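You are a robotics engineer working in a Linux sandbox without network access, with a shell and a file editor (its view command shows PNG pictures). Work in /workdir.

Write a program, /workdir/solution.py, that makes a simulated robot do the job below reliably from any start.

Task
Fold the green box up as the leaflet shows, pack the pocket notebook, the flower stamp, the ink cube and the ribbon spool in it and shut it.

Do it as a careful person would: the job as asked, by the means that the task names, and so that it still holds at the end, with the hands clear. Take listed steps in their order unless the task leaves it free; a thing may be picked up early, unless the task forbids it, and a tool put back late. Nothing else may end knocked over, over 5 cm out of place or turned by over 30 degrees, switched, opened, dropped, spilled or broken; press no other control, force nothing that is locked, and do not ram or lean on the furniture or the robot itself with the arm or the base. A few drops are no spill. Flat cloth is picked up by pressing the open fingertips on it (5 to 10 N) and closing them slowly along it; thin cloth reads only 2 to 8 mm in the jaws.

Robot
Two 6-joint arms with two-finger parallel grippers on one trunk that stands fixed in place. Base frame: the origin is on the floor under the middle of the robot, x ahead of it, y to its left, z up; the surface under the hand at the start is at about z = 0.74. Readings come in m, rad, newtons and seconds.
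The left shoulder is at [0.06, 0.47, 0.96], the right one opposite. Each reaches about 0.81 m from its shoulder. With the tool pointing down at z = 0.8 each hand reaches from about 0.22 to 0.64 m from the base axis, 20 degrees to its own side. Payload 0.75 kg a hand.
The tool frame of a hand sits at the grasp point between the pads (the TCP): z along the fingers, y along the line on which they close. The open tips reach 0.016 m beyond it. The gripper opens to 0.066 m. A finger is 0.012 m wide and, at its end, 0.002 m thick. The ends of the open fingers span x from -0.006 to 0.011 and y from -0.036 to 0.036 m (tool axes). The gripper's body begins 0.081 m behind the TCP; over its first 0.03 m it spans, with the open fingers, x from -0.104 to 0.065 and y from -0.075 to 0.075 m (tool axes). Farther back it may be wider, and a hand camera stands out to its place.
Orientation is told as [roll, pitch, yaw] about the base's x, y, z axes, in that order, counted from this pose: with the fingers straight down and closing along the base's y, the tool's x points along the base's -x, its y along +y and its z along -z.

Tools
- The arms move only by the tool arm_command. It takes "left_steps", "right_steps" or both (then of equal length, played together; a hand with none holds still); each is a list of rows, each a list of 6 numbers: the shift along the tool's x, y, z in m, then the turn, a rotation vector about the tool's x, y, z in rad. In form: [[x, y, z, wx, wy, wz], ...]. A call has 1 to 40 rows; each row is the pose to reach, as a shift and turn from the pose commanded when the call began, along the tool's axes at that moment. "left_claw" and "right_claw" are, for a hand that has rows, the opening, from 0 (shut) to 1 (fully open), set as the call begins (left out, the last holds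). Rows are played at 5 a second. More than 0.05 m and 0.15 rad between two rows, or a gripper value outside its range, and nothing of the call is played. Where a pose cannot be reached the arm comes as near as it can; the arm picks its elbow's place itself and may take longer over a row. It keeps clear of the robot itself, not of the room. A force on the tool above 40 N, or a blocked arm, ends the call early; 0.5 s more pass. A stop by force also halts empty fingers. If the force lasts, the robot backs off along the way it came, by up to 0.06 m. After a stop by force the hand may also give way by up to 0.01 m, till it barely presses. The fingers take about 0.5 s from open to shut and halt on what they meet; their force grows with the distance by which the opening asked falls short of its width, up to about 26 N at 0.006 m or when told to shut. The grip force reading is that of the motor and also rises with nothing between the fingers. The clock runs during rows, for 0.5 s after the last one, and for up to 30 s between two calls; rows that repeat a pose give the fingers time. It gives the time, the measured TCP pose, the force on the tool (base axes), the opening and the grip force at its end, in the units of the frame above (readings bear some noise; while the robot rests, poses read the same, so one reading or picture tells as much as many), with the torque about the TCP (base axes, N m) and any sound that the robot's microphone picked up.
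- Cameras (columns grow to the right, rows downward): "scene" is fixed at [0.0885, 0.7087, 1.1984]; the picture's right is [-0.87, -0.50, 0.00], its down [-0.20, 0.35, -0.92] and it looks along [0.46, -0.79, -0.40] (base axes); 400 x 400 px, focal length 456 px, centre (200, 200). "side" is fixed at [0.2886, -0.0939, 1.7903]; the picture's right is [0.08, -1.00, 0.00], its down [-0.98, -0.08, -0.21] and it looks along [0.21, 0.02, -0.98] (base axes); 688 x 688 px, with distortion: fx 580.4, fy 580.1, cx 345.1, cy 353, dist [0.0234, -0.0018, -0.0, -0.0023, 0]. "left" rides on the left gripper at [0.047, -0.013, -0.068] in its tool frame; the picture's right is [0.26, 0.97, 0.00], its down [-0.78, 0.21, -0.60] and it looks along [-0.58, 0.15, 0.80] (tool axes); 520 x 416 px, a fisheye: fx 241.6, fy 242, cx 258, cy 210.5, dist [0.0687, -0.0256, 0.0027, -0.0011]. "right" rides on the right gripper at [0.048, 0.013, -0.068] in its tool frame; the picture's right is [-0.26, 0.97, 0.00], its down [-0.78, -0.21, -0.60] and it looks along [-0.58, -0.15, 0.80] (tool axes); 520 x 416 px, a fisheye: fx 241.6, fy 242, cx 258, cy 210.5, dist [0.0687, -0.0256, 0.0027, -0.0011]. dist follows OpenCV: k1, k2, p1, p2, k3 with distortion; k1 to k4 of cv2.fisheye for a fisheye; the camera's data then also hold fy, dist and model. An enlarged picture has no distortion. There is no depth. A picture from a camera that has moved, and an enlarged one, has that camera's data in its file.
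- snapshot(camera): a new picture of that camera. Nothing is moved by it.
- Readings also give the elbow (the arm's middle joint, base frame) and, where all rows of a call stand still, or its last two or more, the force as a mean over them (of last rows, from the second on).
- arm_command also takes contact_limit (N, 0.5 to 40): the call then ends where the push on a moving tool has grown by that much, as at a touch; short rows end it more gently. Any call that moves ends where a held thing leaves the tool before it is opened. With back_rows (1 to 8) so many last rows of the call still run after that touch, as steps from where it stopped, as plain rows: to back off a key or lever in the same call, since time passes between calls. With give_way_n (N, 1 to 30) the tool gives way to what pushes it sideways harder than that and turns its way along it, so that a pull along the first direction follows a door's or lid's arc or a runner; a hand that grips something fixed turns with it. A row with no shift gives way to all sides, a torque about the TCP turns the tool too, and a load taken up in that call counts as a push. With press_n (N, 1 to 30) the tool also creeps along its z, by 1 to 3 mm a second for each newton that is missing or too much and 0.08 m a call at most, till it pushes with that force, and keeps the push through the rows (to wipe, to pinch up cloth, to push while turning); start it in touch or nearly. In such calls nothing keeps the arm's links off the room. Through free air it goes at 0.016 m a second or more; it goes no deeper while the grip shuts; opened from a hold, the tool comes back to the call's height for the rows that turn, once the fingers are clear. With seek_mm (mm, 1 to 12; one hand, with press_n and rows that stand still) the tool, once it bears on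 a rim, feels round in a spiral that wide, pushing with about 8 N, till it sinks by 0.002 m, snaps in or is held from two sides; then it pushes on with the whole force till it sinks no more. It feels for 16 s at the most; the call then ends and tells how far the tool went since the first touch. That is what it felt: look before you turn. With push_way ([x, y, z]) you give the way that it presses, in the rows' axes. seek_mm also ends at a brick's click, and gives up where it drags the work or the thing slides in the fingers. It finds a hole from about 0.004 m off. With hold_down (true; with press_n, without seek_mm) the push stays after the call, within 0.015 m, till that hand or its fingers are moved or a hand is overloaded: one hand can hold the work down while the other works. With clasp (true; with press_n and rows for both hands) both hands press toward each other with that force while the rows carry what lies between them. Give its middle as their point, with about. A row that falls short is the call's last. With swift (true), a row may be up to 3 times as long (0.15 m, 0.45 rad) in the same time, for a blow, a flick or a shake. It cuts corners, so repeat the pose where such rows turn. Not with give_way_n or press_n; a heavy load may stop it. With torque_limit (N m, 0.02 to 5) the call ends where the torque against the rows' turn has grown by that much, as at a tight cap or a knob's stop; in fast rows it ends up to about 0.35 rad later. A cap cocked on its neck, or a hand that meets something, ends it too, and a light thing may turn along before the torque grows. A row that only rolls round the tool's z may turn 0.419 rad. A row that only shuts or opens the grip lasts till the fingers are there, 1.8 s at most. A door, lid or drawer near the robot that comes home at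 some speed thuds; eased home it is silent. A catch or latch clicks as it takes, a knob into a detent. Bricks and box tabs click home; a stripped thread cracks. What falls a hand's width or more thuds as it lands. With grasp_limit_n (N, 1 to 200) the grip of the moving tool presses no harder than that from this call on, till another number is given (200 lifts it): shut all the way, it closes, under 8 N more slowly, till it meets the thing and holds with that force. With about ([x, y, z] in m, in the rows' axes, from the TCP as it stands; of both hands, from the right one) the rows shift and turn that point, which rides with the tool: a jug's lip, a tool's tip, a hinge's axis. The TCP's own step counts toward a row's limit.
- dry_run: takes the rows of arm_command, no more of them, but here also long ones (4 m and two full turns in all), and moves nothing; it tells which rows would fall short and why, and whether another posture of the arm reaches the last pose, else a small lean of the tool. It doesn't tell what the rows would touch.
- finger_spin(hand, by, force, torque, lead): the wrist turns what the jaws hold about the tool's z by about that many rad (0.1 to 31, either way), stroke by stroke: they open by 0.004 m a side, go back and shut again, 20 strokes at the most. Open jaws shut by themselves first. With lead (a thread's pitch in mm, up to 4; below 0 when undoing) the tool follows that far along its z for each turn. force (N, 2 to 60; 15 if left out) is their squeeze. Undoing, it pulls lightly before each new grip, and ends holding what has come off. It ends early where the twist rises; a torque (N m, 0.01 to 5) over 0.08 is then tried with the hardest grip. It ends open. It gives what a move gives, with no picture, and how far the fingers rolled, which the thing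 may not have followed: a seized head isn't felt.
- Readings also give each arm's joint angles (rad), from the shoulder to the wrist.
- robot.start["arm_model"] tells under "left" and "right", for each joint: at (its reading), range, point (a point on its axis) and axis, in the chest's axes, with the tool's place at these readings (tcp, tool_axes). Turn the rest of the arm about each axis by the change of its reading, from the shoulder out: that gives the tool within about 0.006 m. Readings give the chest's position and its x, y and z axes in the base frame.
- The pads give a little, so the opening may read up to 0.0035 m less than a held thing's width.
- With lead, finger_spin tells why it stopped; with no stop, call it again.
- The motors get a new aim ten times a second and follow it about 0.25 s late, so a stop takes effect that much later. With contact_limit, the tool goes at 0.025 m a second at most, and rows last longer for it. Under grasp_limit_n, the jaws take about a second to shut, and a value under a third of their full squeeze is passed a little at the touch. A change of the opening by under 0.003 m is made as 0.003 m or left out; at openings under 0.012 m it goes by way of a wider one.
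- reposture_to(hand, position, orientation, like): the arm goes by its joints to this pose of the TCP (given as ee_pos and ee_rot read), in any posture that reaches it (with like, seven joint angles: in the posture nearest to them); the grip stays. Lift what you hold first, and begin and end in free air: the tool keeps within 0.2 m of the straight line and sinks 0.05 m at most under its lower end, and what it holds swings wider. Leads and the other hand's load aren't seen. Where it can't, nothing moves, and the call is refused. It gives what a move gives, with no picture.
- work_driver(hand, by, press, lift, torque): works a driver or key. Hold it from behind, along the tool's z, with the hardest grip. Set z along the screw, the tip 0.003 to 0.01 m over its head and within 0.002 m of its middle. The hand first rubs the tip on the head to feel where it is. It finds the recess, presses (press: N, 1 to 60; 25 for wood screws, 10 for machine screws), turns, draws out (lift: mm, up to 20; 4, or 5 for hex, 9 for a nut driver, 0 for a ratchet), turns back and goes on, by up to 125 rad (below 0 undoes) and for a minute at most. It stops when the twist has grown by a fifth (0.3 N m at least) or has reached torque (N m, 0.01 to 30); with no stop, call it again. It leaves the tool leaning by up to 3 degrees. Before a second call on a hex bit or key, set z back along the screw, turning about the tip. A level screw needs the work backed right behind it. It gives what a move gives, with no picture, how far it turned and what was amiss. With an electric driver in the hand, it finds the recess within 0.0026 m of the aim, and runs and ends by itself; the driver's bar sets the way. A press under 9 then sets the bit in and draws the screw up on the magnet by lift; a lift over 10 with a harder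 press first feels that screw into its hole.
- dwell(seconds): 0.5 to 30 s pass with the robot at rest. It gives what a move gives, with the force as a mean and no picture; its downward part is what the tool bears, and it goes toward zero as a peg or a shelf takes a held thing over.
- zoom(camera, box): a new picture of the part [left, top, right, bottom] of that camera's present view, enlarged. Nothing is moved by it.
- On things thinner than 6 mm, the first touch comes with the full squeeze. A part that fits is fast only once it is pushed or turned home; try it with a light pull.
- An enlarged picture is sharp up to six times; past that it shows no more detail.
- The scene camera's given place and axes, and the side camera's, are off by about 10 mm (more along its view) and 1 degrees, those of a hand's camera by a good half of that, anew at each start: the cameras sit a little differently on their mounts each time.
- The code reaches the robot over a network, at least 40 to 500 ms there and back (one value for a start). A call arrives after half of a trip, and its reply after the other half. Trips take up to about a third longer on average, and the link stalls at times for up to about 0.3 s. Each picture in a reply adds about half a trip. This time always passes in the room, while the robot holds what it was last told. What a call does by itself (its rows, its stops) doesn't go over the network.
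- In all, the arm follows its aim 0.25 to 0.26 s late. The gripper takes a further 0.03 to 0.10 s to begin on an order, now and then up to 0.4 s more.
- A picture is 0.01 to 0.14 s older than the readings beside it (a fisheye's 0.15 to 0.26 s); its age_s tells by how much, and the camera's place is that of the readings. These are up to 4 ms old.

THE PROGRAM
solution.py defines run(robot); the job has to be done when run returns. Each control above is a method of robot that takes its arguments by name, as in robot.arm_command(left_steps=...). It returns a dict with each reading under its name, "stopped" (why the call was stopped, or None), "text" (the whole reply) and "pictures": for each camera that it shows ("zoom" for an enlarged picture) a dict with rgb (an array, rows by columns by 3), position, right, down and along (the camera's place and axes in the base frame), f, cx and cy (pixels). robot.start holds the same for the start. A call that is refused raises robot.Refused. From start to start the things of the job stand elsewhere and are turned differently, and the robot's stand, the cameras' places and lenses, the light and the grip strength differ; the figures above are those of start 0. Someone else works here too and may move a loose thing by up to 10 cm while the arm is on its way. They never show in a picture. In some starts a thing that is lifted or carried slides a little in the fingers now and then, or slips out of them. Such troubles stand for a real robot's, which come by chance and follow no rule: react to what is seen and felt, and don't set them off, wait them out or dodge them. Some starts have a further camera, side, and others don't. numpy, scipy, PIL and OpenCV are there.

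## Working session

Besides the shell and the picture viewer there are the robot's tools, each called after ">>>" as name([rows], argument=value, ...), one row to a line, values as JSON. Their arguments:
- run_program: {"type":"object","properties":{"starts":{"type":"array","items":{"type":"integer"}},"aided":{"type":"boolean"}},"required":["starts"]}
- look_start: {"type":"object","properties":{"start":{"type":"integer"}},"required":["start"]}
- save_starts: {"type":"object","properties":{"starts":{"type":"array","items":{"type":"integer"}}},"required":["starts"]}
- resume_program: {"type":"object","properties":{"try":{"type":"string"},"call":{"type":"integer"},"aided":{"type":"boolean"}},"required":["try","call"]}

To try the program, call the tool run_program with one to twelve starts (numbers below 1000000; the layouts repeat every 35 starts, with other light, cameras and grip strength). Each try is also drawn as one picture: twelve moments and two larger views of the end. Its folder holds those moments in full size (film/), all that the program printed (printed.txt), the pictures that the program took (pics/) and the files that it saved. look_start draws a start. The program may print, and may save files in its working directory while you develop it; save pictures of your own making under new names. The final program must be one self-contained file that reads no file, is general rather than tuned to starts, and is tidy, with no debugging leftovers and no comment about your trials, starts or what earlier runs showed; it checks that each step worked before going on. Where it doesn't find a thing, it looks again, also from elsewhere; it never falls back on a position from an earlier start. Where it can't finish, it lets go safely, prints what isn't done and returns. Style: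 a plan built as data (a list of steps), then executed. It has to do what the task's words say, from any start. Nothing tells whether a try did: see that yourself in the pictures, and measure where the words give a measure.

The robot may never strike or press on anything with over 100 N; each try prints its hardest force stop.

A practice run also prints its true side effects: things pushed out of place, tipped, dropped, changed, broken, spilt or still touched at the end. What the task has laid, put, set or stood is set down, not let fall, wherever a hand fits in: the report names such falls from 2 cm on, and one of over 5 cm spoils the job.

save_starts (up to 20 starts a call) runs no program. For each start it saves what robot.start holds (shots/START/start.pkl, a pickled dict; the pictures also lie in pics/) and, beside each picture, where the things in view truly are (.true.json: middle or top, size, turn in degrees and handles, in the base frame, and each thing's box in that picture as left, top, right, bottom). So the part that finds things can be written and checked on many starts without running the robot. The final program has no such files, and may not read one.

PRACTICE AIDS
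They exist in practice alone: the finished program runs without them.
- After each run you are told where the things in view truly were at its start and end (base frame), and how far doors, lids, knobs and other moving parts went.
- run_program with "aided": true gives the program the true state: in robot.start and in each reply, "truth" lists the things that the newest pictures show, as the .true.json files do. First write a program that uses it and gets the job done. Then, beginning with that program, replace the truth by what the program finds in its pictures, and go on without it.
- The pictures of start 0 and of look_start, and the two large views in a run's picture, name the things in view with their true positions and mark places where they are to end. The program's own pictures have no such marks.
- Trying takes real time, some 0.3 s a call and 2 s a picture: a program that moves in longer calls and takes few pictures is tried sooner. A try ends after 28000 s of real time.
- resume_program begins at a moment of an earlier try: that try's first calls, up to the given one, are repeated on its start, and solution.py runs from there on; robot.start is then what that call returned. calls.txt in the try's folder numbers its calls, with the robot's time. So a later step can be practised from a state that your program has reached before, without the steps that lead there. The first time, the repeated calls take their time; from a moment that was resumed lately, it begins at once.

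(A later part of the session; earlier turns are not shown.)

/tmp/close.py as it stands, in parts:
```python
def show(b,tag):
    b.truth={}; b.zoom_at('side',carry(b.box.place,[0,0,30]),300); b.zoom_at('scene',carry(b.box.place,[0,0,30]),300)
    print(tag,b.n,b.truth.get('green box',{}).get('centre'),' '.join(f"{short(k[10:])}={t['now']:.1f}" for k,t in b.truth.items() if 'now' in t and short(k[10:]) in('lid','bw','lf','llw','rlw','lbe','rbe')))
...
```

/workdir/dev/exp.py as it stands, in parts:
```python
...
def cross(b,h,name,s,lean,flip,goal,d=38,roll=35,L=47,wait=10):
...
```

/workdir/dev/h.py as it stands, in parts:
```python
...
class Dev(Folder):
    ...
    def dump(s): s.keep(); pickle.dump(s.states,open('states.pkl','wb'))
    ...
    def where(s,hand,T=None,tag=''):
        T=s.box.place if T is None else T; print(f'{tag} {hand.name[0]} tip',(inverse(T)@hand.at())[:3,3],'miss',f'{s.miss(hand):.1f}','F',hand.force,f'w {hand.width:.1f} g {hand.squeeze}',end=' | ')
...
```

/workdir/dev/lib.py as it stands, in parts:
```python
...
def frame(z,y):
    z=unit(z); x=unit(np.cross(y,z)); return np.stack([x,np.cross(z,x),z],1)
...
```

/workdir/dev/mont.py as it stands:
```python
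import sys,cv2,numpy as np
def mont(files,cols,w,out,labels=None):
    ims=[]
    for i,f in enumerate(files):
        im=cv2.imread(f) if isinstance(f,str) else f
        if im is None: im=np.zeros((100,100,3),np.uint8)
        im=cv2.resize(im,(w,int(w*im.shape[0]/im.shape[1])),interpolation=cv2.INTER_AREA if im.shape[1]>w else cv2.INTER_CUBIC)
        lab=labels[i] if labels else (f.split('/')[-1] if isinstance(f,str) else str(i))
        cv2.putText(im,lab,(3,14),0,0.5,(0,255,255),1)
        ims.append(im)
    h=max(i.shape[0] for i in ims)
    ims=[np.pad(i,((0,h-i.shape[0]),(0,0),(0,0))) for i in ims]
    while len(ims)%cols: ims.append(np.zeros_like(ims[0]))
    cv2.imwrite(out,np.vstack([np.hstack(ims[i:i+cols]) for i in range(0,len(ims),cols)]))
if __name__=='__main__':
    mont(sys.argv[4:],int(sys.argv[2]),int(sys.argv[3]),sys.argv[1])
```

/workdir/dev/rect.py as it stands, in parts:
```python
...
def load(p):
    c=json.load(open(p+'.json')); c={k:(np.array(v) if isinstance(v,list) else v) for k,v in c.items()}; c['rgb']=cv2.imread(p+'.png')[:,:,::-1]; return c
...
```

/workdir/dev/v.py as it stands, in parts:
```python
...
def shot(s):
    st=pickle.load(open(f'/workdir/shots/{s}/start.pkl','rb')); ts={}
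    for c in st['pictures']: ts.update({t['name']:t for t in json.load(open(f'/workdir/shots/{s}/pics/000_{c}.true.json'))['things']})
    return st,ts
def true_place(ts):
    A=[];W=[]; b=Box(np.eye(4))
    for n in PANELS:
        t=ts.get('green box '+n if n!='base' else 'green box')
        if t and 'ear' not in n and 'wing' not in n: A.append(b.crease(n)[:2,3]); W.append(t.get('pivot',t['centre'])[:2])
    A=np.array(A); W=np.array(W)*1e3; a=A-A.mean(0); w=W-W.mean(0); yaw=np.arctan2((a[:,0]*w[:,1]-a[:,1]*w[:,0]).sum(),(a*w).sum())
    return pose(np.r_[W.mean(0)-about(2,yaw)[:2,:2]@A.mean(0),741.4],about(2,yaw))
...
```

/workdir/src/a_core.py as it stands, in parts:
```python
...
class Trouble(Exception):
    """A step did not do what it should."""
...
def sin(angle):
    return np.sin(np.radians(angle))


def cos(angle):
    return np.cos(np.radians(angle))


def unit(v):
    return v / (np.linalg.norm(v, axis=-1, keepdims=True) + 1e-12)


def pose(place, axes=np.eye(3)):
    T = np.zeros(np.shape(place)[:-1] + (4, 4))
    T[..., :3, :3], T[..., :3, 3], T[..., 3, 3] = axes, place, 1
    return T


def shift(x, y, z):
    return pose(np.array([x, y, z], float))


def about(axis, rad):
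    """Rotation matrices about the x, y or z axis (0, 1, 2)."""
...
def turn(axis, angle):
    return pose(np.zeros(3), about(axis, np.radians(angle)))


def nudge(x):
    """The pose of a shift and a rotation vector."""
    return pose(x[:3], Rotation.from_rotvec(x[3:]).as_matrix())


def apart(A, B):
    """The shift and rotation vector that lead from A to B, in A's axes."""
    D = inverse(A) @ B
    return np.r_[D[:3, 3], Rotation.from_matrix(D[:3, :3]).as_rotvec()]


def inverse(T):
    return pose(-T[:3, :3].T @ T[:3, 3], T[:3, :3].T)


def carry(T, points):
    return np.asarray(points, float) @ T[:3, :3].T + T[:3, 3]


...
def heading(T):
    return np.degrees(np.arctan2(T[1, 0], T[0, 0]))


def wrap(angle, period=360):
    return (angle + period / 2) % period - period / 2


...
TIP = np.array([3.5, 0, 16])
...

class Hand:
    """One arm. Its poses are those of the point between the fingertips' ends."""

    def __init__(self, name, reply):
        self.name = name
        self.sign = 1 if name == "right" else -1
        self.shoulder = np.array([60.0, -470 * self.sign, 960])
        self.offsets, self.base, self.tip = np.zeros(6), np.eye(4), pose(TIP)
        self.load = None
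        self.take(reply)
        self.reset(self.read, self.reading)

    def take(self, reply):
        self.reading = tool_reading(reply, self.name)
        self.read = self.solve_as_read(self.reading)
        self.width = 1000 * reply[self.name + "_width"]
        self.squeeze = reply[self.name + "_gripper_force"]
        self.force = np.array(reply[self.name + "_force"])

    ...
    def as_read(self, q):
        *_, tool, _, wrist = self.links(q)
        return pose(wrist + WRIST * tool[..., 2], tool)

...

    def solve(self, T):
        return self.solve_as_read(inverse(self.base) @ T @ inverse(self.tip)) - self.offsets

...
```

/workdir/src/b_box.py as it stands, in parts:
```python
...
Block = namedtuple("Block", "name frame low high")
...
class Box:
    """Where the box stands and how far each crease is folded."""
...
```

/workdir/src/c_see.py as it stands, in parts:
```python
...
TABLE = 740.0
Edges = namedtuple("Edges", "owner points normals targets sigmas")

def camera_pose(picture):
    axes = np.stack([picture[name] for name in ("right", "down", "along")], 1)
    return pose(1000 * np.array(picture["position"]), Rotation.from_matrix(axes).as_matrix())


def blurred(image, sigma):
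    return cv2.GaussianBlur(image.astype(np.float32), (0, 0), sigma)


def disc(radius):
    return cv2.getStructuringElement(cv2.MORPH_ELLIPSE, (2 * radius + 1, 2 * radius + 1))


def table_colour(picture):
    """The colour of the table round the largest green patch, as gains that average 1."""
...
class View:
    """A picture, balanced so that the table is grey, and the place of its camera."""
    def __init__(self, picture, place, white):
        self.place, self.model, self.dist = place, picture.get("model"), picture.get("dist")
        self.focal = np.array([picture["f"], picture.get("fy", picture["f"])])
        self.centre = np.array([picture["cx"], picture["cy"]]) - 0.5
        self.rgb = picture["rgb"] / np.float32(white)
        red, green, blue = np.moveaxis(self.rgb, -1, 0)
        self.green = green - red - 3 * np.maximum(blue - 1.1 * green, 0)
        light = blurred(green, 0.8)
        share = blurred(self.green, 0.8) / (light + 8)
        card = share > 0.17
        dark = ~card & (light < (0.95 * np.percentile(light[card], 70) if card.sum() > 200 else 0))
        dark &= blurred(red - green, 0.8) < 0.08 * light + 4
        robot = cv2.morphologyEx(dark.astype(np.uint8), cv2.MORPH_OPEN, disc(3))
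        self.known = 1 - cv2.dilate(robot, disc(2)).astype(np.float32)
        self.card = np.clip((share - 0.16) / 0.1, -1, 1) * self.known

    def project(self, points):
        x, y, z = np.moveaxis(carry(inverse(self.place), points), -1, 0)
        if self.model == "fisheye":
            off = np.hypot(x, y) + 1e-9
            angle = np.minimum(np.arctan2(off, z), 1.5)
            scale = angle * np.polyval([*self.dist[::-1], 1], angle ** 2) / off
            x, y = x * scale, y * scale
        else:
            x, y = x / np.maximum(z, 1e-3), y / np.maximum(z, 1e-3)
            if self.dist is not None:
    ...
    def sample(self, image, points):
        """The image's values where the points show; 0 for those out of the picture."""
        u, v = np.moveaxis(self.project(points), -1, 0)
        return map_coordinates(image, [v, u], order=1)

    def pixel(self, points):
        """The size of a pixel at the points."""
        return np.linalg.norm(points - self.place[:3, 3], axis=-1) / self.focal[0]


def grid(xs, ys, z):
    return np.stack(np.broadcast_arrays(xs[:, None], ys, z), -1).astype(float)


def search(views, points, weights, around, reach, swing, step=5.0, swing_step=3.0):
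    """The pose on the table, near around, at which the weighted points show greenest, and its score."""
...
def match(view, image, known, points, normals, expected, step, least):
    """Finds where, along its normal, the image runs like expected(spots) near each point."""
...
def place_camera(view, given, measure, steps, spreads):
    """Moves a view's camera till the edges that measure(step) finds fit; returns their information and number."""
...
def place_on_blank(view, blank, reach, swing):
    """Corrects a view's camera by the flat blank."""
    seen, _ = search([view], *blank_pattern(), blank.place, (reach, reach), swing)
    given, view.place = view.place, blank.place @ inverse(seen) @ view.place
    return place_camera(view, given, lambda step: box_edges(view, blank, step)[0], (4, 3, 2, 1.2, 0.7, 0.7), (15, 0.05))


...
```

View /workdir/dev/m.png

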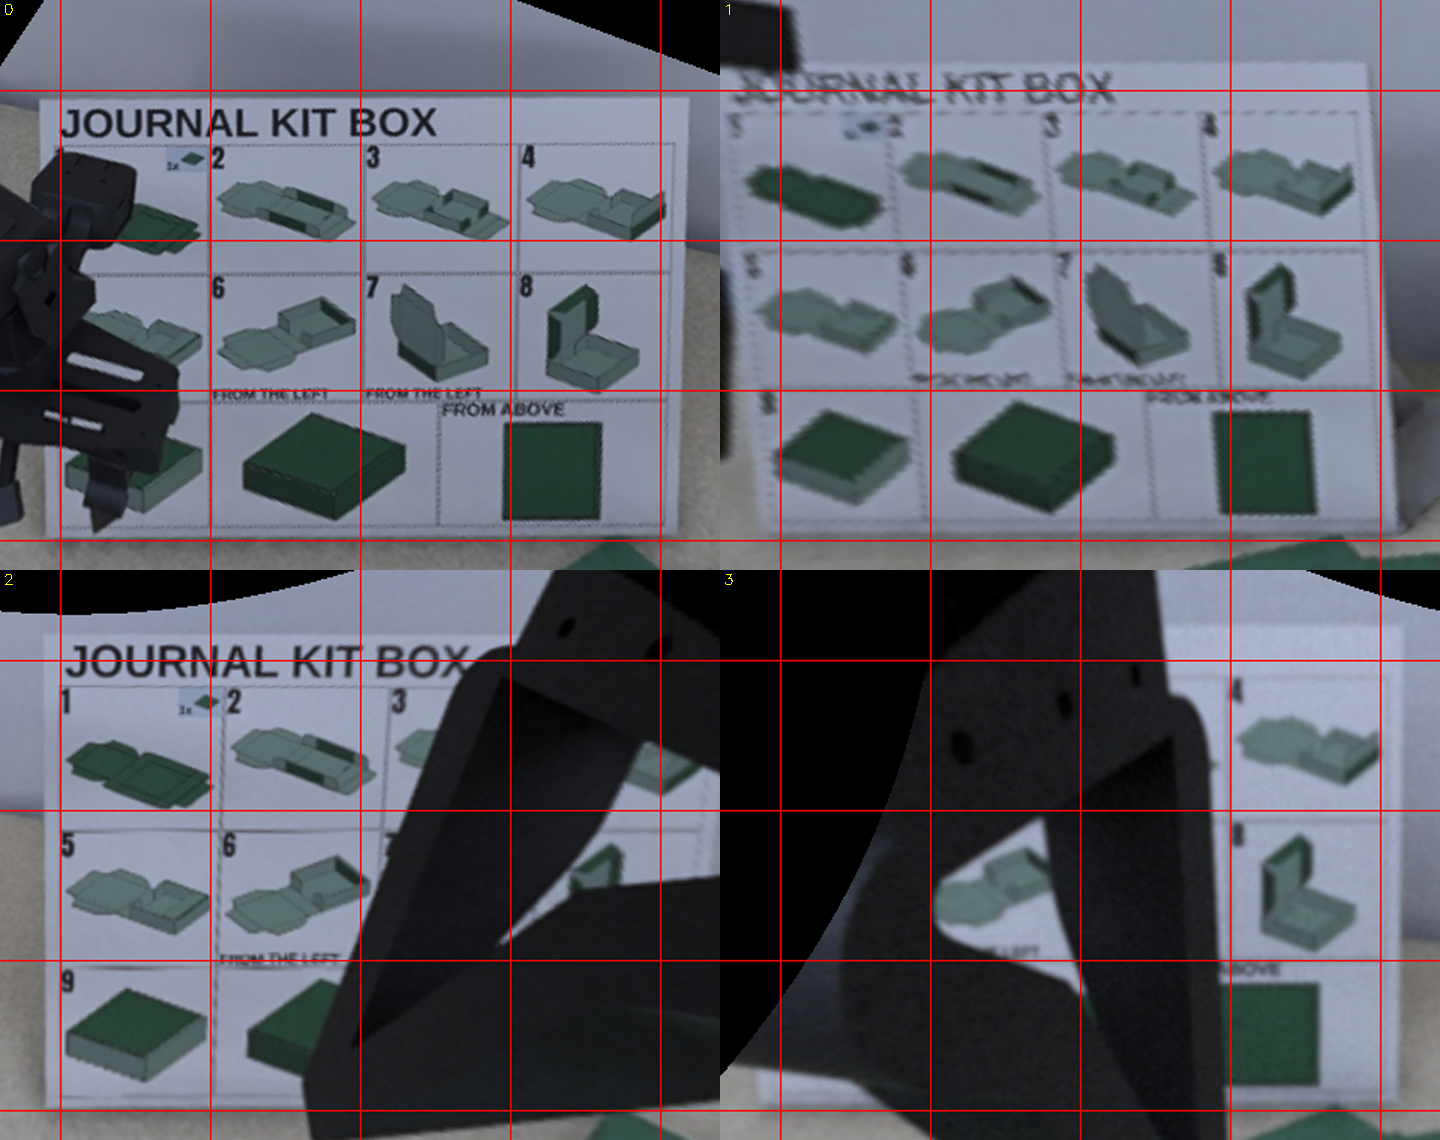

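```bash
cd /workdir/dev; cat > t3.py <<'E'
from v import *
import pickle
R={}; crops={}; cache={}
for s in range(35):
    st,ts=shot(s); B=true_place(ts); cache[s]=[]
    for c in ('side','scene','left','right'):
        p=st['pictures'][c]; w=table_colour(p); v=View(p,camera_pose(p),w); H,n=place_on_blank(v,Box(B),90,9); cache[s].append((c,v.place,w,n))
        if n<140: continue
        hsv=cv2.cvtColor(blurred(v.rgb,0.7),cv2.COLOR_RGB2HSV)
        for name in ('pocket notebook','flower stamp','ink cube','ribbon spool'):
            t=ts[name]; C=np.array(t['centre'])*1e3; sz=np.array(t['size'])*1e3; F=pose(C)@turn(2,t['yaw'])
            P=carry(F,grid(np.linspace(-.45,.45,9)*sz[0],np.linspace(-.45,.45,9)*sz[1],sz[2]/2).reshape(-1,3))
            if v.sample(v.known,P).mean()<0.9: continue
            u,vv=v.project(P).round().astype(int).T
            try: x=hsv[vv,u]
            except IndexError: continue
            x=x[x[:,1]>np.percentile(x[:,1],50)]; R.setdefault(name,[]).append([np.median(wrap(x[:,0]-120)+120),np.median(x[:,1])])
            if c in('left','right','side') and s%4==0:
                u,vv=v.project(C).astype(int); im=np.pad(v.rgb,((40,40),(40,40),(0,0)))[vv+10:vv+70,u+10:u+70,::-1]; crops.setdefault(name,[]).append(np.clip(im*1.3,0,255).astype(np.uint8))
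pickle.dump(cache,open('/tmp/places.pkl','wb'))
np.set_printoptions(precision=2)
for n,v in R.items(): print(n,len(v),np.percentile(v,[2,10,50,90,98],axis=0).T.tolist())
mont([i for n in crops for i in crops[n][:9]],9,150,'m.png')
E
python3 t3.py | sed 's/\([0-9]\.[0-9][0-9]\)[0-9]*/\1/g'
```

```text
flower stamp 88 [[23.21, 24.39, 26.02, 26.95, 27.51], [0.32, 0.33, 0.37, 0.40, 0.41]]
ink cube 87 [[-12.60, -4.97, -2.99, -1.58, -0.23], [0.41, 0.46, 0.59, 0.65, 0.69]]
ribbon spool 87 [[251.58, 253.39, 255.08, 256.75, 257.95], [0.23, 0.26, 0.38, 0.42, 0.44]]
pocket notebook 5 [[223.36, 223.44, 223.65, 224.82, 225.19], [0.48, 0.48, 0.49, 0.55, 0.57]]
```

View /workdir/dev/m.png

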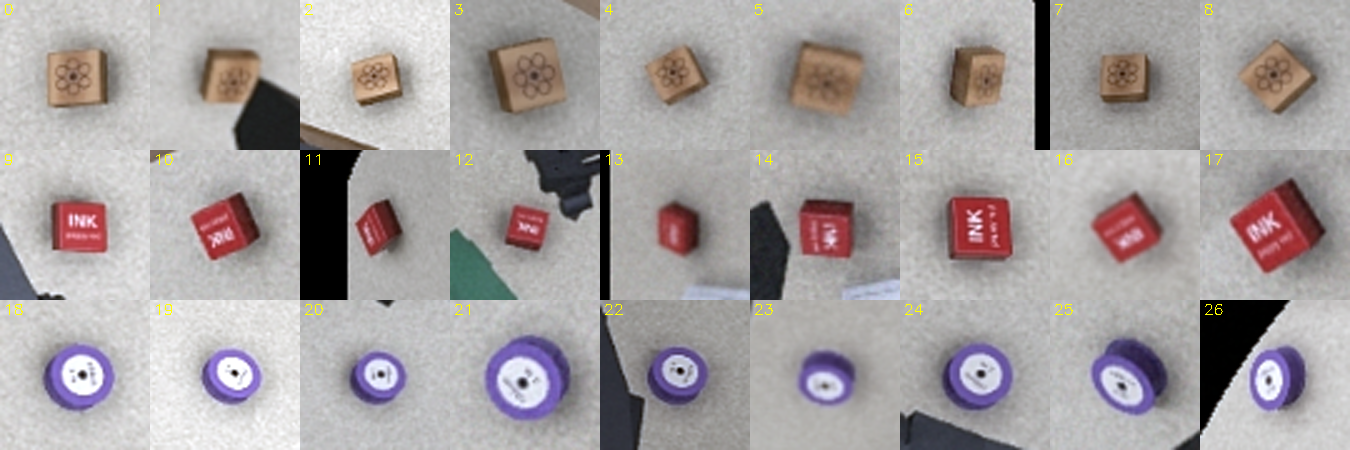

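```bash
cd /workdir; python3 - <<'E'
p='/workdir/src/c_see.py'; s=open(p).read()
s=s.replace('''        self.card = np.clip((share - 0.16) / 0.1, -1, 1) * self.known
''','''        self.card = np.clip((share - 0.16) / 0.1, -1, 1) * self.known

    def coloured(self, hue, saturation):
        hues, saturations, values = np.moveaxis(cv2.cvtColor(blurred(self.rgb, 0.6), cv2.COLOR_RGB2HSV), -1, 0)
        return ((np.abs(wrap(hues - hue)) < 13) & (saturations > saturation) & (values > 25)).astype(np.float32)

    def grey(self):
        """1 where the picture has the table's colour, -1 where it shows something else, 0 on the robot."""
        saturations = cv2.cvtColor(blurred(self.rgb, 1.5) + 4, cv2.COLOR_RGB2HSV)[..., 1]
        return np.where(saturations < 0.075, 1, -1) * self.known
''')
s+='''

# ---------------------------------------------------------------- seeing the rest

Kind = namedtuple("Kind", "size round hue saturation")
THINGS = {"pocket notebook": Kind(np.array([55, 85, 16]), False, 223, 0.36),
          "flower stamp": Kind(np.array([38, 38, 20]), False, 25, 0.2),
          "ink cube": Kind(np.array([34, 34, 20]), False, -4, 0.33),
          "ribbon spool": Kind(np.array([46, 46, 18]), True, 256, 0.24)}
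AREA = (130, 860), (-760, 760)
LEAFLET_LEAN = turn(1, 30)
# The leaflet's figures: to the left of its middle, up from its foot, half width and half height.
FIGURES = [(149, 51, 44, 30), (23, 52, 52, 35), (-128, 48, 35, 35),
           *[(y, up, 46, 22) for y in (149, 50, -50, -152) for up in (137, 223)]]


def ring(count):
    angles = np.arange(count) * 360 / count
    return np.c_[cos(angles), sin(angles)]


def find_leaflet(views):
    """The leaning leaflet as a block, found by its green figures; None if no view shows it."""
    spots = [((0, y + size * wide * a, up + size * high * b), weight * high / 35)
             for y, up, wide, high in FIGURES for size, weight in ((0.55, 1), (1.35, -1)) for a, b in ring(8)]
    points, weights = map(np.array, zip(*spots))
    foot, score = search(views, carry(LEAFLET_LEAN, points), weights, shift(620, 0, TABLE), (220, 520), 36, 6.0)
    if score > 0.35:
        return Block("leaflet", foot @ LEAFLET_LEAN, np.array([-4, -216, 0]), np.array([150, 216, 315]))


def find_table(views, gap=5):
    """The corners of the part of the table's top that the views show."""
    points = grid(*[np.arange(*span, gap) for span in AREA], TABLE)
    votes = sum(view.sample(view.grey(), points) for view in views)
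    top = cv2.morphologyEx((votes > 0.5).astype(np.uint8), cv2.MORPH_OPEN, disc(2))
    _, labels, stats, _ = cv2.connectedComponentsWithStats(top)
    top = (top > 0) & (stats[labels, 4] * gap ** 2 > 15000)
    if not top.any():
        raise Trouble("the table is not in view")
    return cv2.convexHull(points[top][:, :2].astype(np.float32))[:, 0].astype(float)


def inset(corners, points):
    """How far the points lie inside a convex outline whose corners run anticlockwise."""
    along = unit(np.roll(corners, -1, 0) - corners)
    inward = np.c_[-along[:, 1], along[:, 0]]
    return (points[..., :2] @ inward.T - (corners * inward).sum(1)).min(-1)


def footprint(name):
    kind = THINGS[name]
    return (ring(24) if kind.round else np.array([(-1, -1), (1, -1), (1, 1), (-1, 1)])) * kind.size[:2] / 2


def thing_block(name, place):
    size = THINGS[name].size
    return Block(name, place, size * [-0.5, -0.5, 0], size * [0.5, 0.5, 1])


def find_thing(view, name, table, floor=TABLE, area=AREA, gap=2.0):
    """The patch of a thing's colour that best has its shape: the doubt in mm, and its place."""
    kind, eye, ways = THINGS[name], view.place[:3, 3], ring(36)
    points = grid(*[np.arange(*span, gap) for span in area], floor + kind.size[2])
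    mask = view.sample(view.coloured(kind.hue, kind.saturation), points) > 0.5
    mask[mask] = inset(table, points[mask]) > 3
    yaws = np.radians([0] if kind.round else np.arange(0, 180, 1.5))
    corners = footprint(name) @ np.swapaxes(about(2, yaws)[:, :2, :2], 1, 2)
    best = np.inf, None
    for outline in cv2.findContours(mask.astype(np.uint8), cv2.RETR_EXTERNAL, cv2.CHAIN_APPROX_SIMPLE)[0]:
        rim = points[outline[:, 0, 1], outline[:, 0, 0]]
        if cv2.contourArea(cv2.convexHull(outline)) * gap ** 2 < 0.5 * kind.size[0] * kind.size[1]:
            continue
        foot = corners + (eye[:2] - rim[:, :2].mean(0) - corners) * kind.size[2] / (eye[2] - floor)
        for shape in (corners, np.concatenate([corners, foot], 1)):
            beyond = (rim[:, :2] @ ways.T).max(0) + gap / 3 - (shape @ ways.T).max(1)
            centres = 2 * beyond @ ways / len(ways)
            errors = np.sqrt(((beyond - centres @ ways.T) ** 2).mean(1)) + view.pixel(rim[0]) / 2
            i = errors.argmin()
            if errors[i] < best[0]:
                best = errors[i], pose(np.r_[centres[i], floor], about(2, yaws[i]))
    return best


# ---------------------------------------------------------------- calibrating

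Sighting = namedtuple("Sighting", "hand posture view")


def finger_edges(view, image, width, step):
    """Measures the outline of the dark fingers in a view whose place is given in the tool's frame."""
    points, along, inside = [], [], []
    for side in (-1, 1):
        inner, outer = np.array([-1.25, width / 2, 16]), np.array([8.3, width / 2 + 2.7, 16])
        for start, way, lengths in ((inner, X, np.linspace(2.4, 7.2, 5)),
                                    (inner, np.array([-0.35, 0.095, -1]), np.linspace(2, 50, 16)),
                                    (outer, np.array([0.215, 0.398, -1]), np.linspace(2, 30, 12))):
            points += [(start + length * way) * [1, side, 1] for length in lengths]
            along += [way * [1, side, 1]] * len(lengths)
            inside += [np.array([2, side * (width / 2 + 4), 0])] * len(lengths)
    points = np.array(points)
    normals = unit(np.cross(points - view.place[:3, 3], along))
    normals *= np.sign(((points - inside) * normals).sum(1))[:, None]
    bright = np.tile(np.clip(np.arange(-9, 10) + 0.5, 0, 1), (len(points), 1))
    good, targets, stride = match(view, image, np.ones_like(image), points, normals, lambda spots: bright, step, 25)
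    return Edges(None, points[good], normals[good], targets[good], stride[good] + 0.1)


def whitening(information, floor):
    """The matrix that turns a miss of a measured pose into standard deviations."""
    doubt = np.linalg.inv(information + np.diag(np.repeat([100, 0.3], 3) ** -2.0)) + np.diag(np.repeat(floor, 3) ** 2)
    return np.linalg.cholesky(np.linalg.inv(doubt)).T


def see_fingers(hand, views):
    """The place of a hand's camera by its fingers, and the whitening of that."""
    view = copy.copy(views[0])
    view.place, image = hand.given_mount, np.percentile([v.rgb[..., 1] for v in views], 75, axis=0)
    information, count = place_camera(view, view.place, lambda step: finger_edges(view, image, hand.width, step),
                                      (4, 4, 3, 2, 1.2, 0.7, 0.7), (4, 0.01))
    if count < 25:
        raise Trouble(f"the {hand.name} camera does not show its fingers")
    return view.place, whitening(information, (0.15, 0.001))


def fit_arms(hands, blank, sightings, fingers):
    """Fits the joints' offsets, the shoulders, the cameras' mounts and the blank's place to where the cameras were.

    A sighting is a hand, its posture, its camera's pose in the blank's frame and the whitening of that.
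    Returns each sighting's miss in standard deviations.
    """
    first = blank.place
    spreads = np.r_[40, 40, 6, np.tile([0.04] * 6 + [6] * 3 + [0.01, 0.01, 1e-4] + [4] * 3 + [0.01] * 3, 2)]

    def errors(scaled):
        x = scaled * spreads
        blank.place = shift(*x[:2], 0) @ first @ turn(2, x[2])
        for hand, own in zip(hands, x[3:].reshape(2, 18)):
            hand.offsets, hand.mount = own[:6], hand.given_mount @ nudge(own[12:])
            hand.base = pose(hand.shoulder) @ nudge(own[6:12]) @ pose(-hand.shoulder)
        return np.array([white @ apart(blank.place @ seen, hand.camera(q)) for hand, q, seen, white in sightings]
                        + [white @ apart(seen, hand.mount) for hand, (seen, white) in zip(hands, fingers)])

    scaled, weights = np.zeros(len(spreads)), np.ones(len(sightings) + 2)
    for tolerance in (30, 10, 5, 3, 3):
        miss = errors(scaled)
        slopes = np.stack([(errors(scaled + 1e-3 * e) - miss) / 1e-3 for e in np.eye(len(scaled))], -1)
        for _ in range(4):
            weighted = (slopes * weights[:, None, None]).reshape(-1, len(scaled))
            change = -np.linalg.solve(weighted.T @ slopes.reshape(-1, len(scaled)) + np.eye(len(scaled)),
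                                      weighted.T @ miss.ravel() + scaled)
            weights = 1 / (1 + ((miss + slopes @ change) ** 2).mean(1) / tolerance ** 2) ** 2
        scaled += change
    return np.sqrt((errors(scaled) ** 2).mean(1))[:-2]
'''
s=s.replace('''Sighting = namedtuple("Sighting", "hand posture view")


''','')
open(p,'w').write(s)
p='/workdir/src/a_core.py'; s=open(p).read()
s=s.replace('''        self.offsets, self.base, self.tip = np.zeros(6), np.eye(4), pose(TIP)
        self.load = None
        self.take(reply)
''','''        self.offsets, self.base, self.tip = np.zeros(6), np.eye(4), pose(TIP)
        self.load = None
        self.take(reply)
        self.mount = self.given_mount = inverse(self.reading) @ camera_pose(reply["pictures"][name])
''')
s=s.replace('''    def solve(self, T):
''','''    def camera(self, q):
        return self.base @ self.as_read(q + self.offsets) @ self.mount

    def solve(self, T):
''')
cp='''def camera_pose(picture):
    axes = np.stack([picture[name] for name in ("right", "down", "along")], 1)
    return pose(1000 * np.array(picture["position"]), Rotation.from_matrix(axes).as_matrix())


'''
s=s.replace('class Hand:',cp+'class Hand:')
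open(p,'w').write(s)
p='/workdir/src/c_see.py'; s=open(p).read(); s=s.replace(cp,''); open(p,'w').write(s)
E
cd dev; cat > t4.py <<'E'
from v import *
cache=pickle.load(open('/tmp/places.pkl','rb')); ims=[]; out={}
for s in range(35):
    st,ts=shot(s); B=true_place(ts); V=[View(st['pictures'][c],P,w) for c,P,w,n in cache[s] if n>100 and (c!='side' or s%2)]; t=time.time()
    L=find_leaflet(V); tab=find_table(V); o=f'{s:2d} '+(f'leaf {L.frame[:2,3].round()} {heading(L.frame):.0f}' if L else 'NO LEAFLET')
    xs=np.arange(130,500); o+=' edge '+str([int(xs[np.argmax(inset(tab,np.c_[xs,xs*0+y])>0)]) for y in (300,0,-300)])
    for name in THINGS:
        e,P=min((find_thing(v,name,tab) for v in V),key=lambda r:r[0]); T=ts[name]
        o+=f' | {e:.1f}'+(f' {np.linalg.norm(P[:2,3]-np.array(T["centre"][:2])*1e3):.1f}mm {wrap(heading(P)-T["yaw"],180 if "note" in name else 90)*("spool" not in name):.0f}' if P is not None else '')
    print(o,f'{time.time()-t:.1f}s')
    p=st['pictures']['side']; v=View(p,cache[s][0][1],cache[s][0][2]); G=grid(np.arange(860,130,-4.),np.arange(760,-760,-4.),740)
    im=np.stack([v.sample(v.rgb[...,i],G) for i in (2,1,0)],-1).clip(0,255).astype(np.uint8).copy(); px=lambda P:np.int32(np.c_[(760-P[:,1])/4,(860-P[:,0])/4])
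    cv2.polylines(im,[px(tab)],True,(0,0,255))
    if L: cv2.polylines(im,[px(carry(L.frame,[[0,-210,0],[0,210,0]]))],True,(0,255,255),2)
    ims.append(im)
mont(ims,5,380,'m.png')
E
python3 t4.py
```

```text
 0 leaf [ 722. -168.] -3 edge [311, 311, 312] | 3.6 5.2mm -1 | 2.5 2.2mm -1 | 3.2 5.8mm 2 | 4.5 2.9mm -0 1.7s
 1 leaf [662. -54.] -18 edge [213, 211, 211] | 2.8 3.4mm 0 | 2.0 3.9mm -3 | 4.0 9.0mm 2 | 1.3 1.0mm 0 2.4s
 2 leaf [692. -78.] 3 edge [204, 202, 208] | 4.0 2.0mm 1 | 3.4 1.6mm 1 | 4.5 9.4mm 0 | 1.2 0.3mm 0 1.6s
 3 leaf [662.  78.] 12 edge [261, 261, 262] | 2.4 0.5mm -1 | 2.0 3.5mm 1 | 1.9 3.1mm 2 | 1.6 3.0mm -0 2.0s
 4 leaf [698. 126.] -6 edge [204, 203, 209] | 2.9 2.0mm -1 | 2.0 5.0mm -0 | 3.1 8.5mm -4 | 1.5 4.2mm 0 1.4s
 5 leaf [644. 144.] 3 edge [263, 262, 261] | 2.2 1.1mm -1 | 1.8 2.9mm 0 | 2.2 4.4mm 2 | 1.4 0.8mm 0 2.2s
 6 leaf [632. -90.] 12 edge [214, 212, 211] | 3.2 1.1mm -1 | 3.0 4.7mm -4 | 1.8 2.8mm -2 | 1.3 2.1mm 0 1.5s
 7 leaf [626.  30.] 0 edge [212, 211, 212] | 2.6 2.2mm -2 | 2.3 5.5mm 0 | 1.9 2.1mm 2 | 1.5 2.3mm -0 2.3s
 8 leaf [ 662. -114.] -12 edge [215, 213, 212] | 2.2 4.5mm -2 | 3.2 1.9mm -3 | 1.7 2.9mm -2 | 1.2 0.3mm 0 1.6s
 9 leaf [644.  18.] -6 edge [261, 261, 261] | 2.5 1.3mm 0 | 1.8 3.9mm 1 | 1.9 3.9mm -2 | 1.3 1.7mm 0 2.4s
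10 leaf [ 674. -102.] -6 edge [216, 216, 216] | 3.8 1.9mm 0 | 2.6 0.6mm -0 | 4.3 7.1mm -2 | 1.2 1.6mm 0 2.1s
11 leaf [602.  18.] -15 edge [214, 213, 212] | 1.6 2.5mm 2 | 2.7 5.1mm -3 | 2.6 4.9mm -4 | 1.3 1.4mm 0 1.9s
12 leaf [530. -54.] 0 edge [185, 181, 176] | 2.4 3.6mm 0 | 1.7 3.5mm 0 | 3.2 5.6mm 2 | 1.3 0.5mm -0 1.3s
13 leaf [620.  42.] -12 edge [212, 210, 208] | 2.2 2.5mm 1 | 2.1 3.6mm -2 | 2.4 3.8mm 2 | 1.5 1.3mm -0 2.1s
14 leaf [ 602. -108.] -3 edge [183, 196, 209] | 3.6 2.2mm 0 | 6.4 1.2mm -4 | 2.1 1.7mm 1 | 1.1 2.1mm -0 1.5s
15 leaf [ 758. -102.] 3 edge [316, 316, 316] | 2.7 0.7mm 0 | 2.2 2.8mm 0 | 2.1 3.8mm 2 | 1.4 0.3mm 0 2.1s
16 leaf [668. -66.] 0 edge [252, 254, 258] | 2.7 1.8mm 0 | 4.3 2.6mm -0 | 3.4 1.7mm -4 | 1.2 1.1mm -0 0.9s
17 leaf [674.  54.] 9 edge [216, 216, 216] | 2.2 1.8mm 0 | 1.9 4.4mm 4 | 2.1 3.9mm -3 | 1.2 2.6mm -0 2.1s
18 leaf [ 638. -144.] 9 edge [212, 211, 211] | 3.6 1.6mm -1 | 2.1 3.8mm -2 | 2.0 1.6mm -3 | 2.1 0.4mm 0 1.5s
19 leaf [542.  72.] -15 edge [199, 191, 182] | 2.6 6.0mm 2 | 2.9 1.3mm -2 | 2.6 4.1mm -2 | 1.4 3.2mm -0 1.4s
20 leaf [ 638. -150.] 0 edge [261, 261, 263] | 7.3 12.6mm -5 | 5.0 1.2mm 4 | 2.0 3.5mm 0 | 1.5 2.7mm 0 1.4s
21 leaf [668. -96.] 12 edge [211, 212, 214] | 16.1 14.5mm -84 | 2.5 5.6mm -0 | 1.9 3.2mm 2 | 1.4 2.6mm 0 2.0s
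22 leaf [584. -84.] 6 edge [196, 198, 199] | 6.5 17.3mm -13 | 5.4 1.1mm 2 | 4.0 0.5mm 0 | 1.3 1.0mm -0 0.5s
23 leaf [620.   0.] 0 edge [176, 185, 194] | 2.7 0.9mm -0 | 2.0 2.1mm 2 | 3.1 3.1mm -2 | 1.1 0.5mm 0 1.8s
24 leaf [554.  96.] 3 edge [156, 178, 199] | 2.3 0.3mm -0 | 1.5 2.2mm -2 | 2.8 6.8mm 2 | 1.0 1.0mm -0 1.3s
25 leaf [728. 126.] -9 edge [264, 263, 262] | 2.5 0.8mm 0 | 2.4 0.5mm 0 | 3.6 8.3mm -2 | 1.1 1.8mm -0 1.9s
26 leaf [668.  66.] -3 edge [211, 211, 211] | 2.1 3.5mm -0 | 2.4 0.4mm 0 | 8.9 0.2mm 6 | 1.3 2.0mm -0 1.3s
27 leaf [644. -36.] -3 edge [212, 211, 211] | 2.7 1.8mm -1 | 2.1 3.6mm -2 | 1.6 1.1mm -1 | 1.4 1.3mm 0 2.1s
28 leaf [ 602. -102.] -12 edge [173, 170, 168] | 3.4 1.8mm 1 | 2.3 5.0mm 1 | 6.1 13.8mm 16 | 1.2 0.8mm -0 1.5s
29 leaf [ 614. -138.] -9 edge [172, 173, 174] | 2.7 1.4mm -1 | 2.0 4.2mm 2 | 1.7 3.1mm 0 | 1.2 0.1mm 0 2.0s
30 leaf [650. -84.] -6 edge [216, 216, 216] | 2.4 0.9mm 0 | 2.9 1.6mm -1 | 3.4 7.6mm -4 | 1.3 0.7mm 0 1.5s
31 leaf [ 632. -150.] 15 edge [204, 207, 211] | 5.7 4.6mm -6 | 2.7 4.7mm 0 | 1.8 2.3mm 0 | 1.1 0.3mm -0 2.2s
32 leaf [596.  12.] -15 edge [266, 266, 266] | 2.5 4.9mm 0 | 3.4 1.3mm -2 | 6.1 2.0mm -8 | 1.3 0.4mm 0 1.4s
33 leaf [626.  96.] 0 edge [168, 170, 173] | 2.5 1.2mm 0 | 1.8 3.5mm 0 | 2.0 2.9mm -2 | 1.4 0.5mm 0 1.9s
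34 leaf [554. 150.] 15 edge [202, 201, 201] | 7.5 14.6mm 4 | 4.3 0.5mm -0 | 3.6 9.0mm -4 | 1.5 1.8mm -0 0.9s
```

View /workdir/dev/m.png

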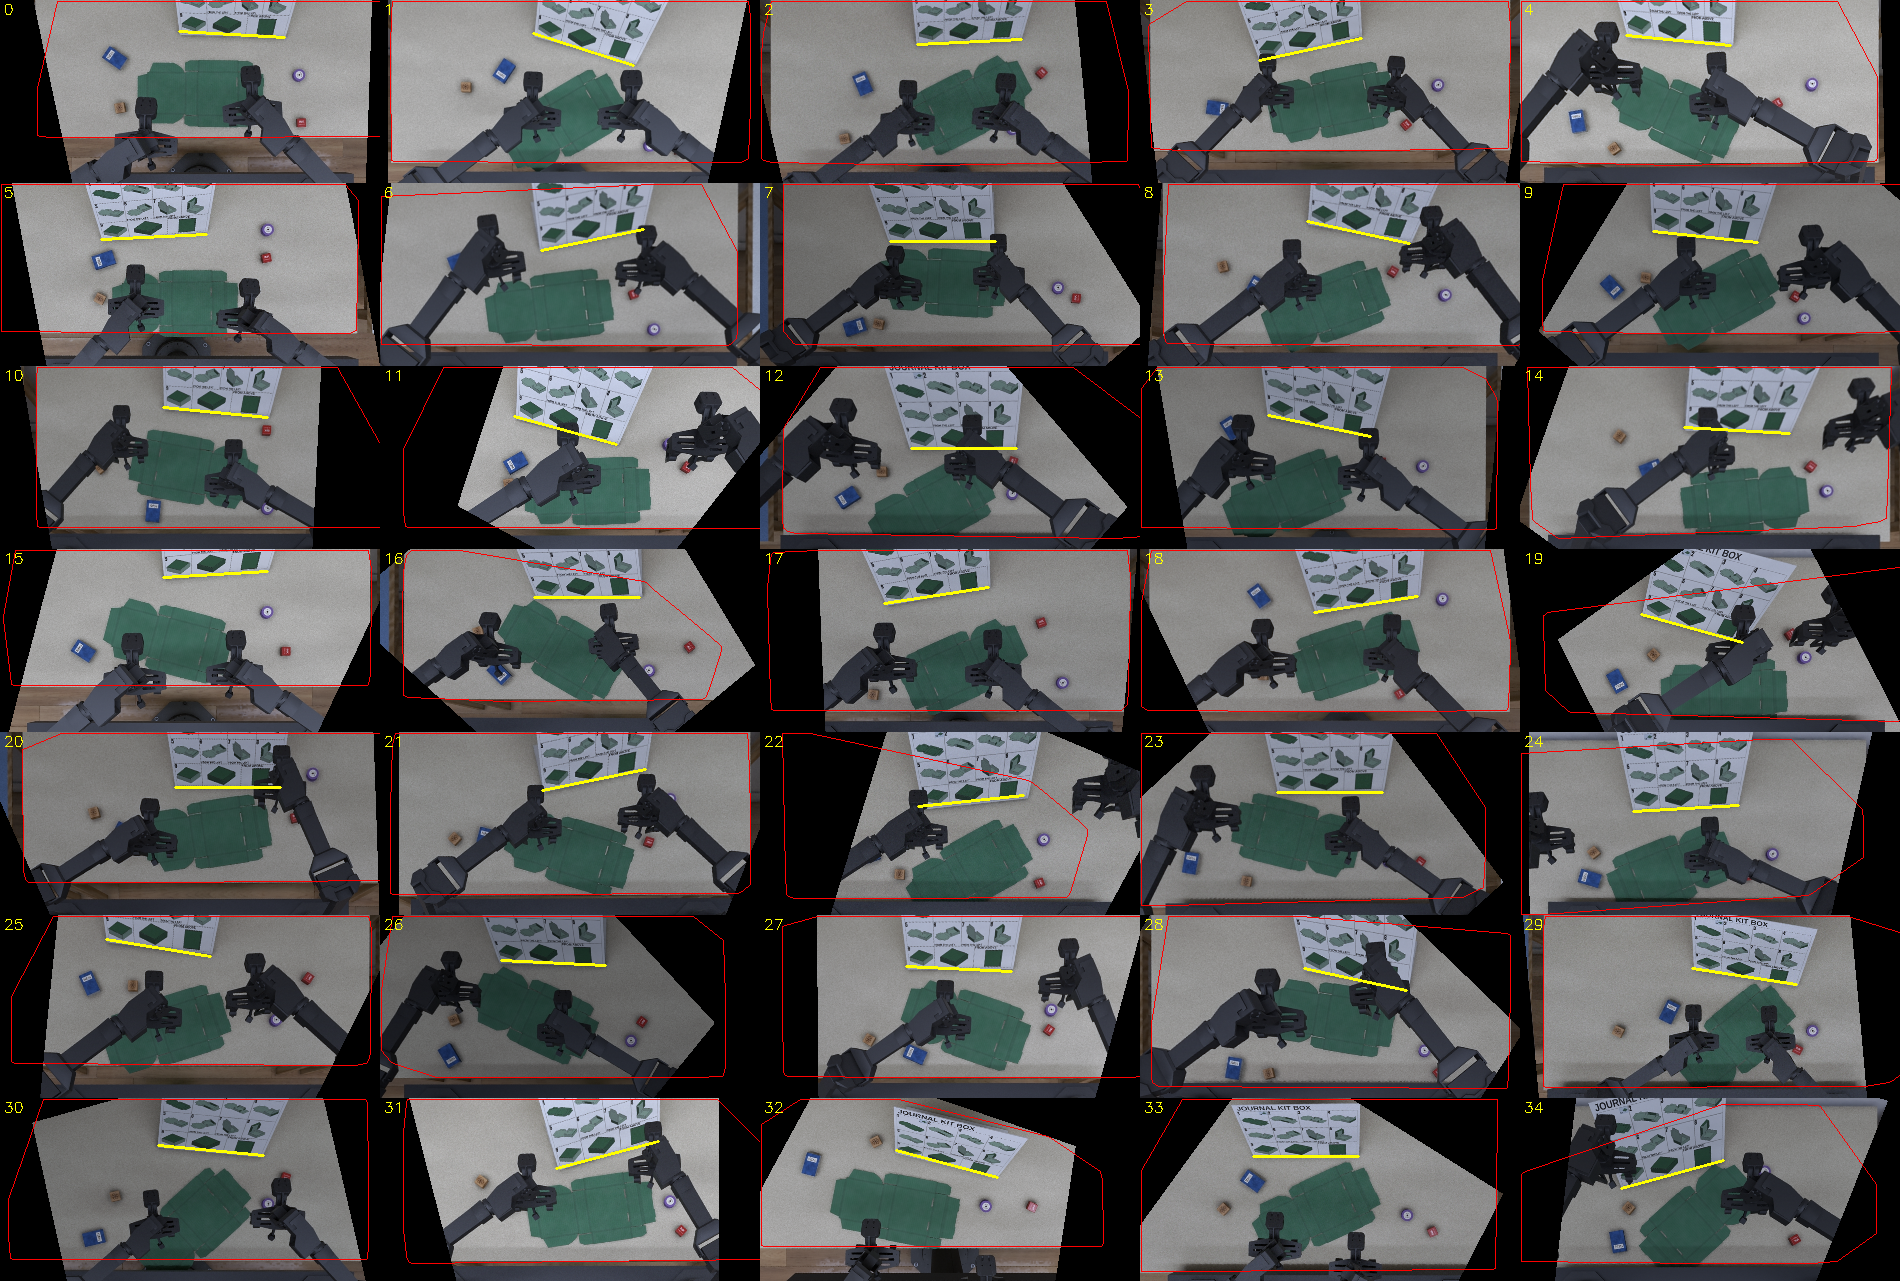

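```bash
cd /workdir/dev; cat > t5.py <<'E'
from v import *
cache=pickle.load(open('/tmp/places.pkl','rb')); ims=[]; lab=[]
tab=np.array([(100,-900),(900,-900),(900,900),(100,900.)])
for s,name in ((0,'ink cube'),(1,'ink cube'),(4,'flower stamp'),(7,'flower stamp'),(8,'pocket notebook')):
    st,ts=shot(s); T=ts[name]; C=np.array(T['centre'])*1e3; kind=THINGS[name]
    for c,P,w,n in cache[s]:
        v=View(st['pictures'][c],P,w); G=grid(C[0]+np.arange(-60,60,.5),C[1]+np.arange(-60,60,.5),740+kind.size[2])
        im=np.stack([v.sample(v.rgb[...,i],G) for i in (2,1,0)],-1).clip(0,255).astype(np.uint8).copy(); m=(v.sample(v.coloured(kind.hue,kind.saturation),G)>0.5).astype(np.uint8)
        cv2.drawContours(im,cv2.findContours(m,cv2.RETR_EXTERNAL,cv2.CHAIN_APPROX_NONE)[0],-1,(0,255,0))
        px=lambda P:np.int32(np.c_[(P[:,1]-C[1]+60)*2,(P[:,0]-C[0]+60)*2]); F=np.c_[footprint(name),np.zeros(4)]
        cv2.polylines(im,[px(carry(pose(C)@turn(2,T['yaw']),F))],True,(0,255,255)); e,Q=find_thing(v,name,tab,area=((C[0]-90,C[0]+90),(C[1]-90,C[1]+90)))
        if Q is not None: cv2.polylines(im,[px(carry(Q,F))],True,(255,0,0))
        ims.append(im); lab.append(f'{s} {c} {e:.1f} n{n:.0f}')
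mont(ims,8,240,'m.png',lab)
E
python3 t5.py
```

```text
(no output)
```

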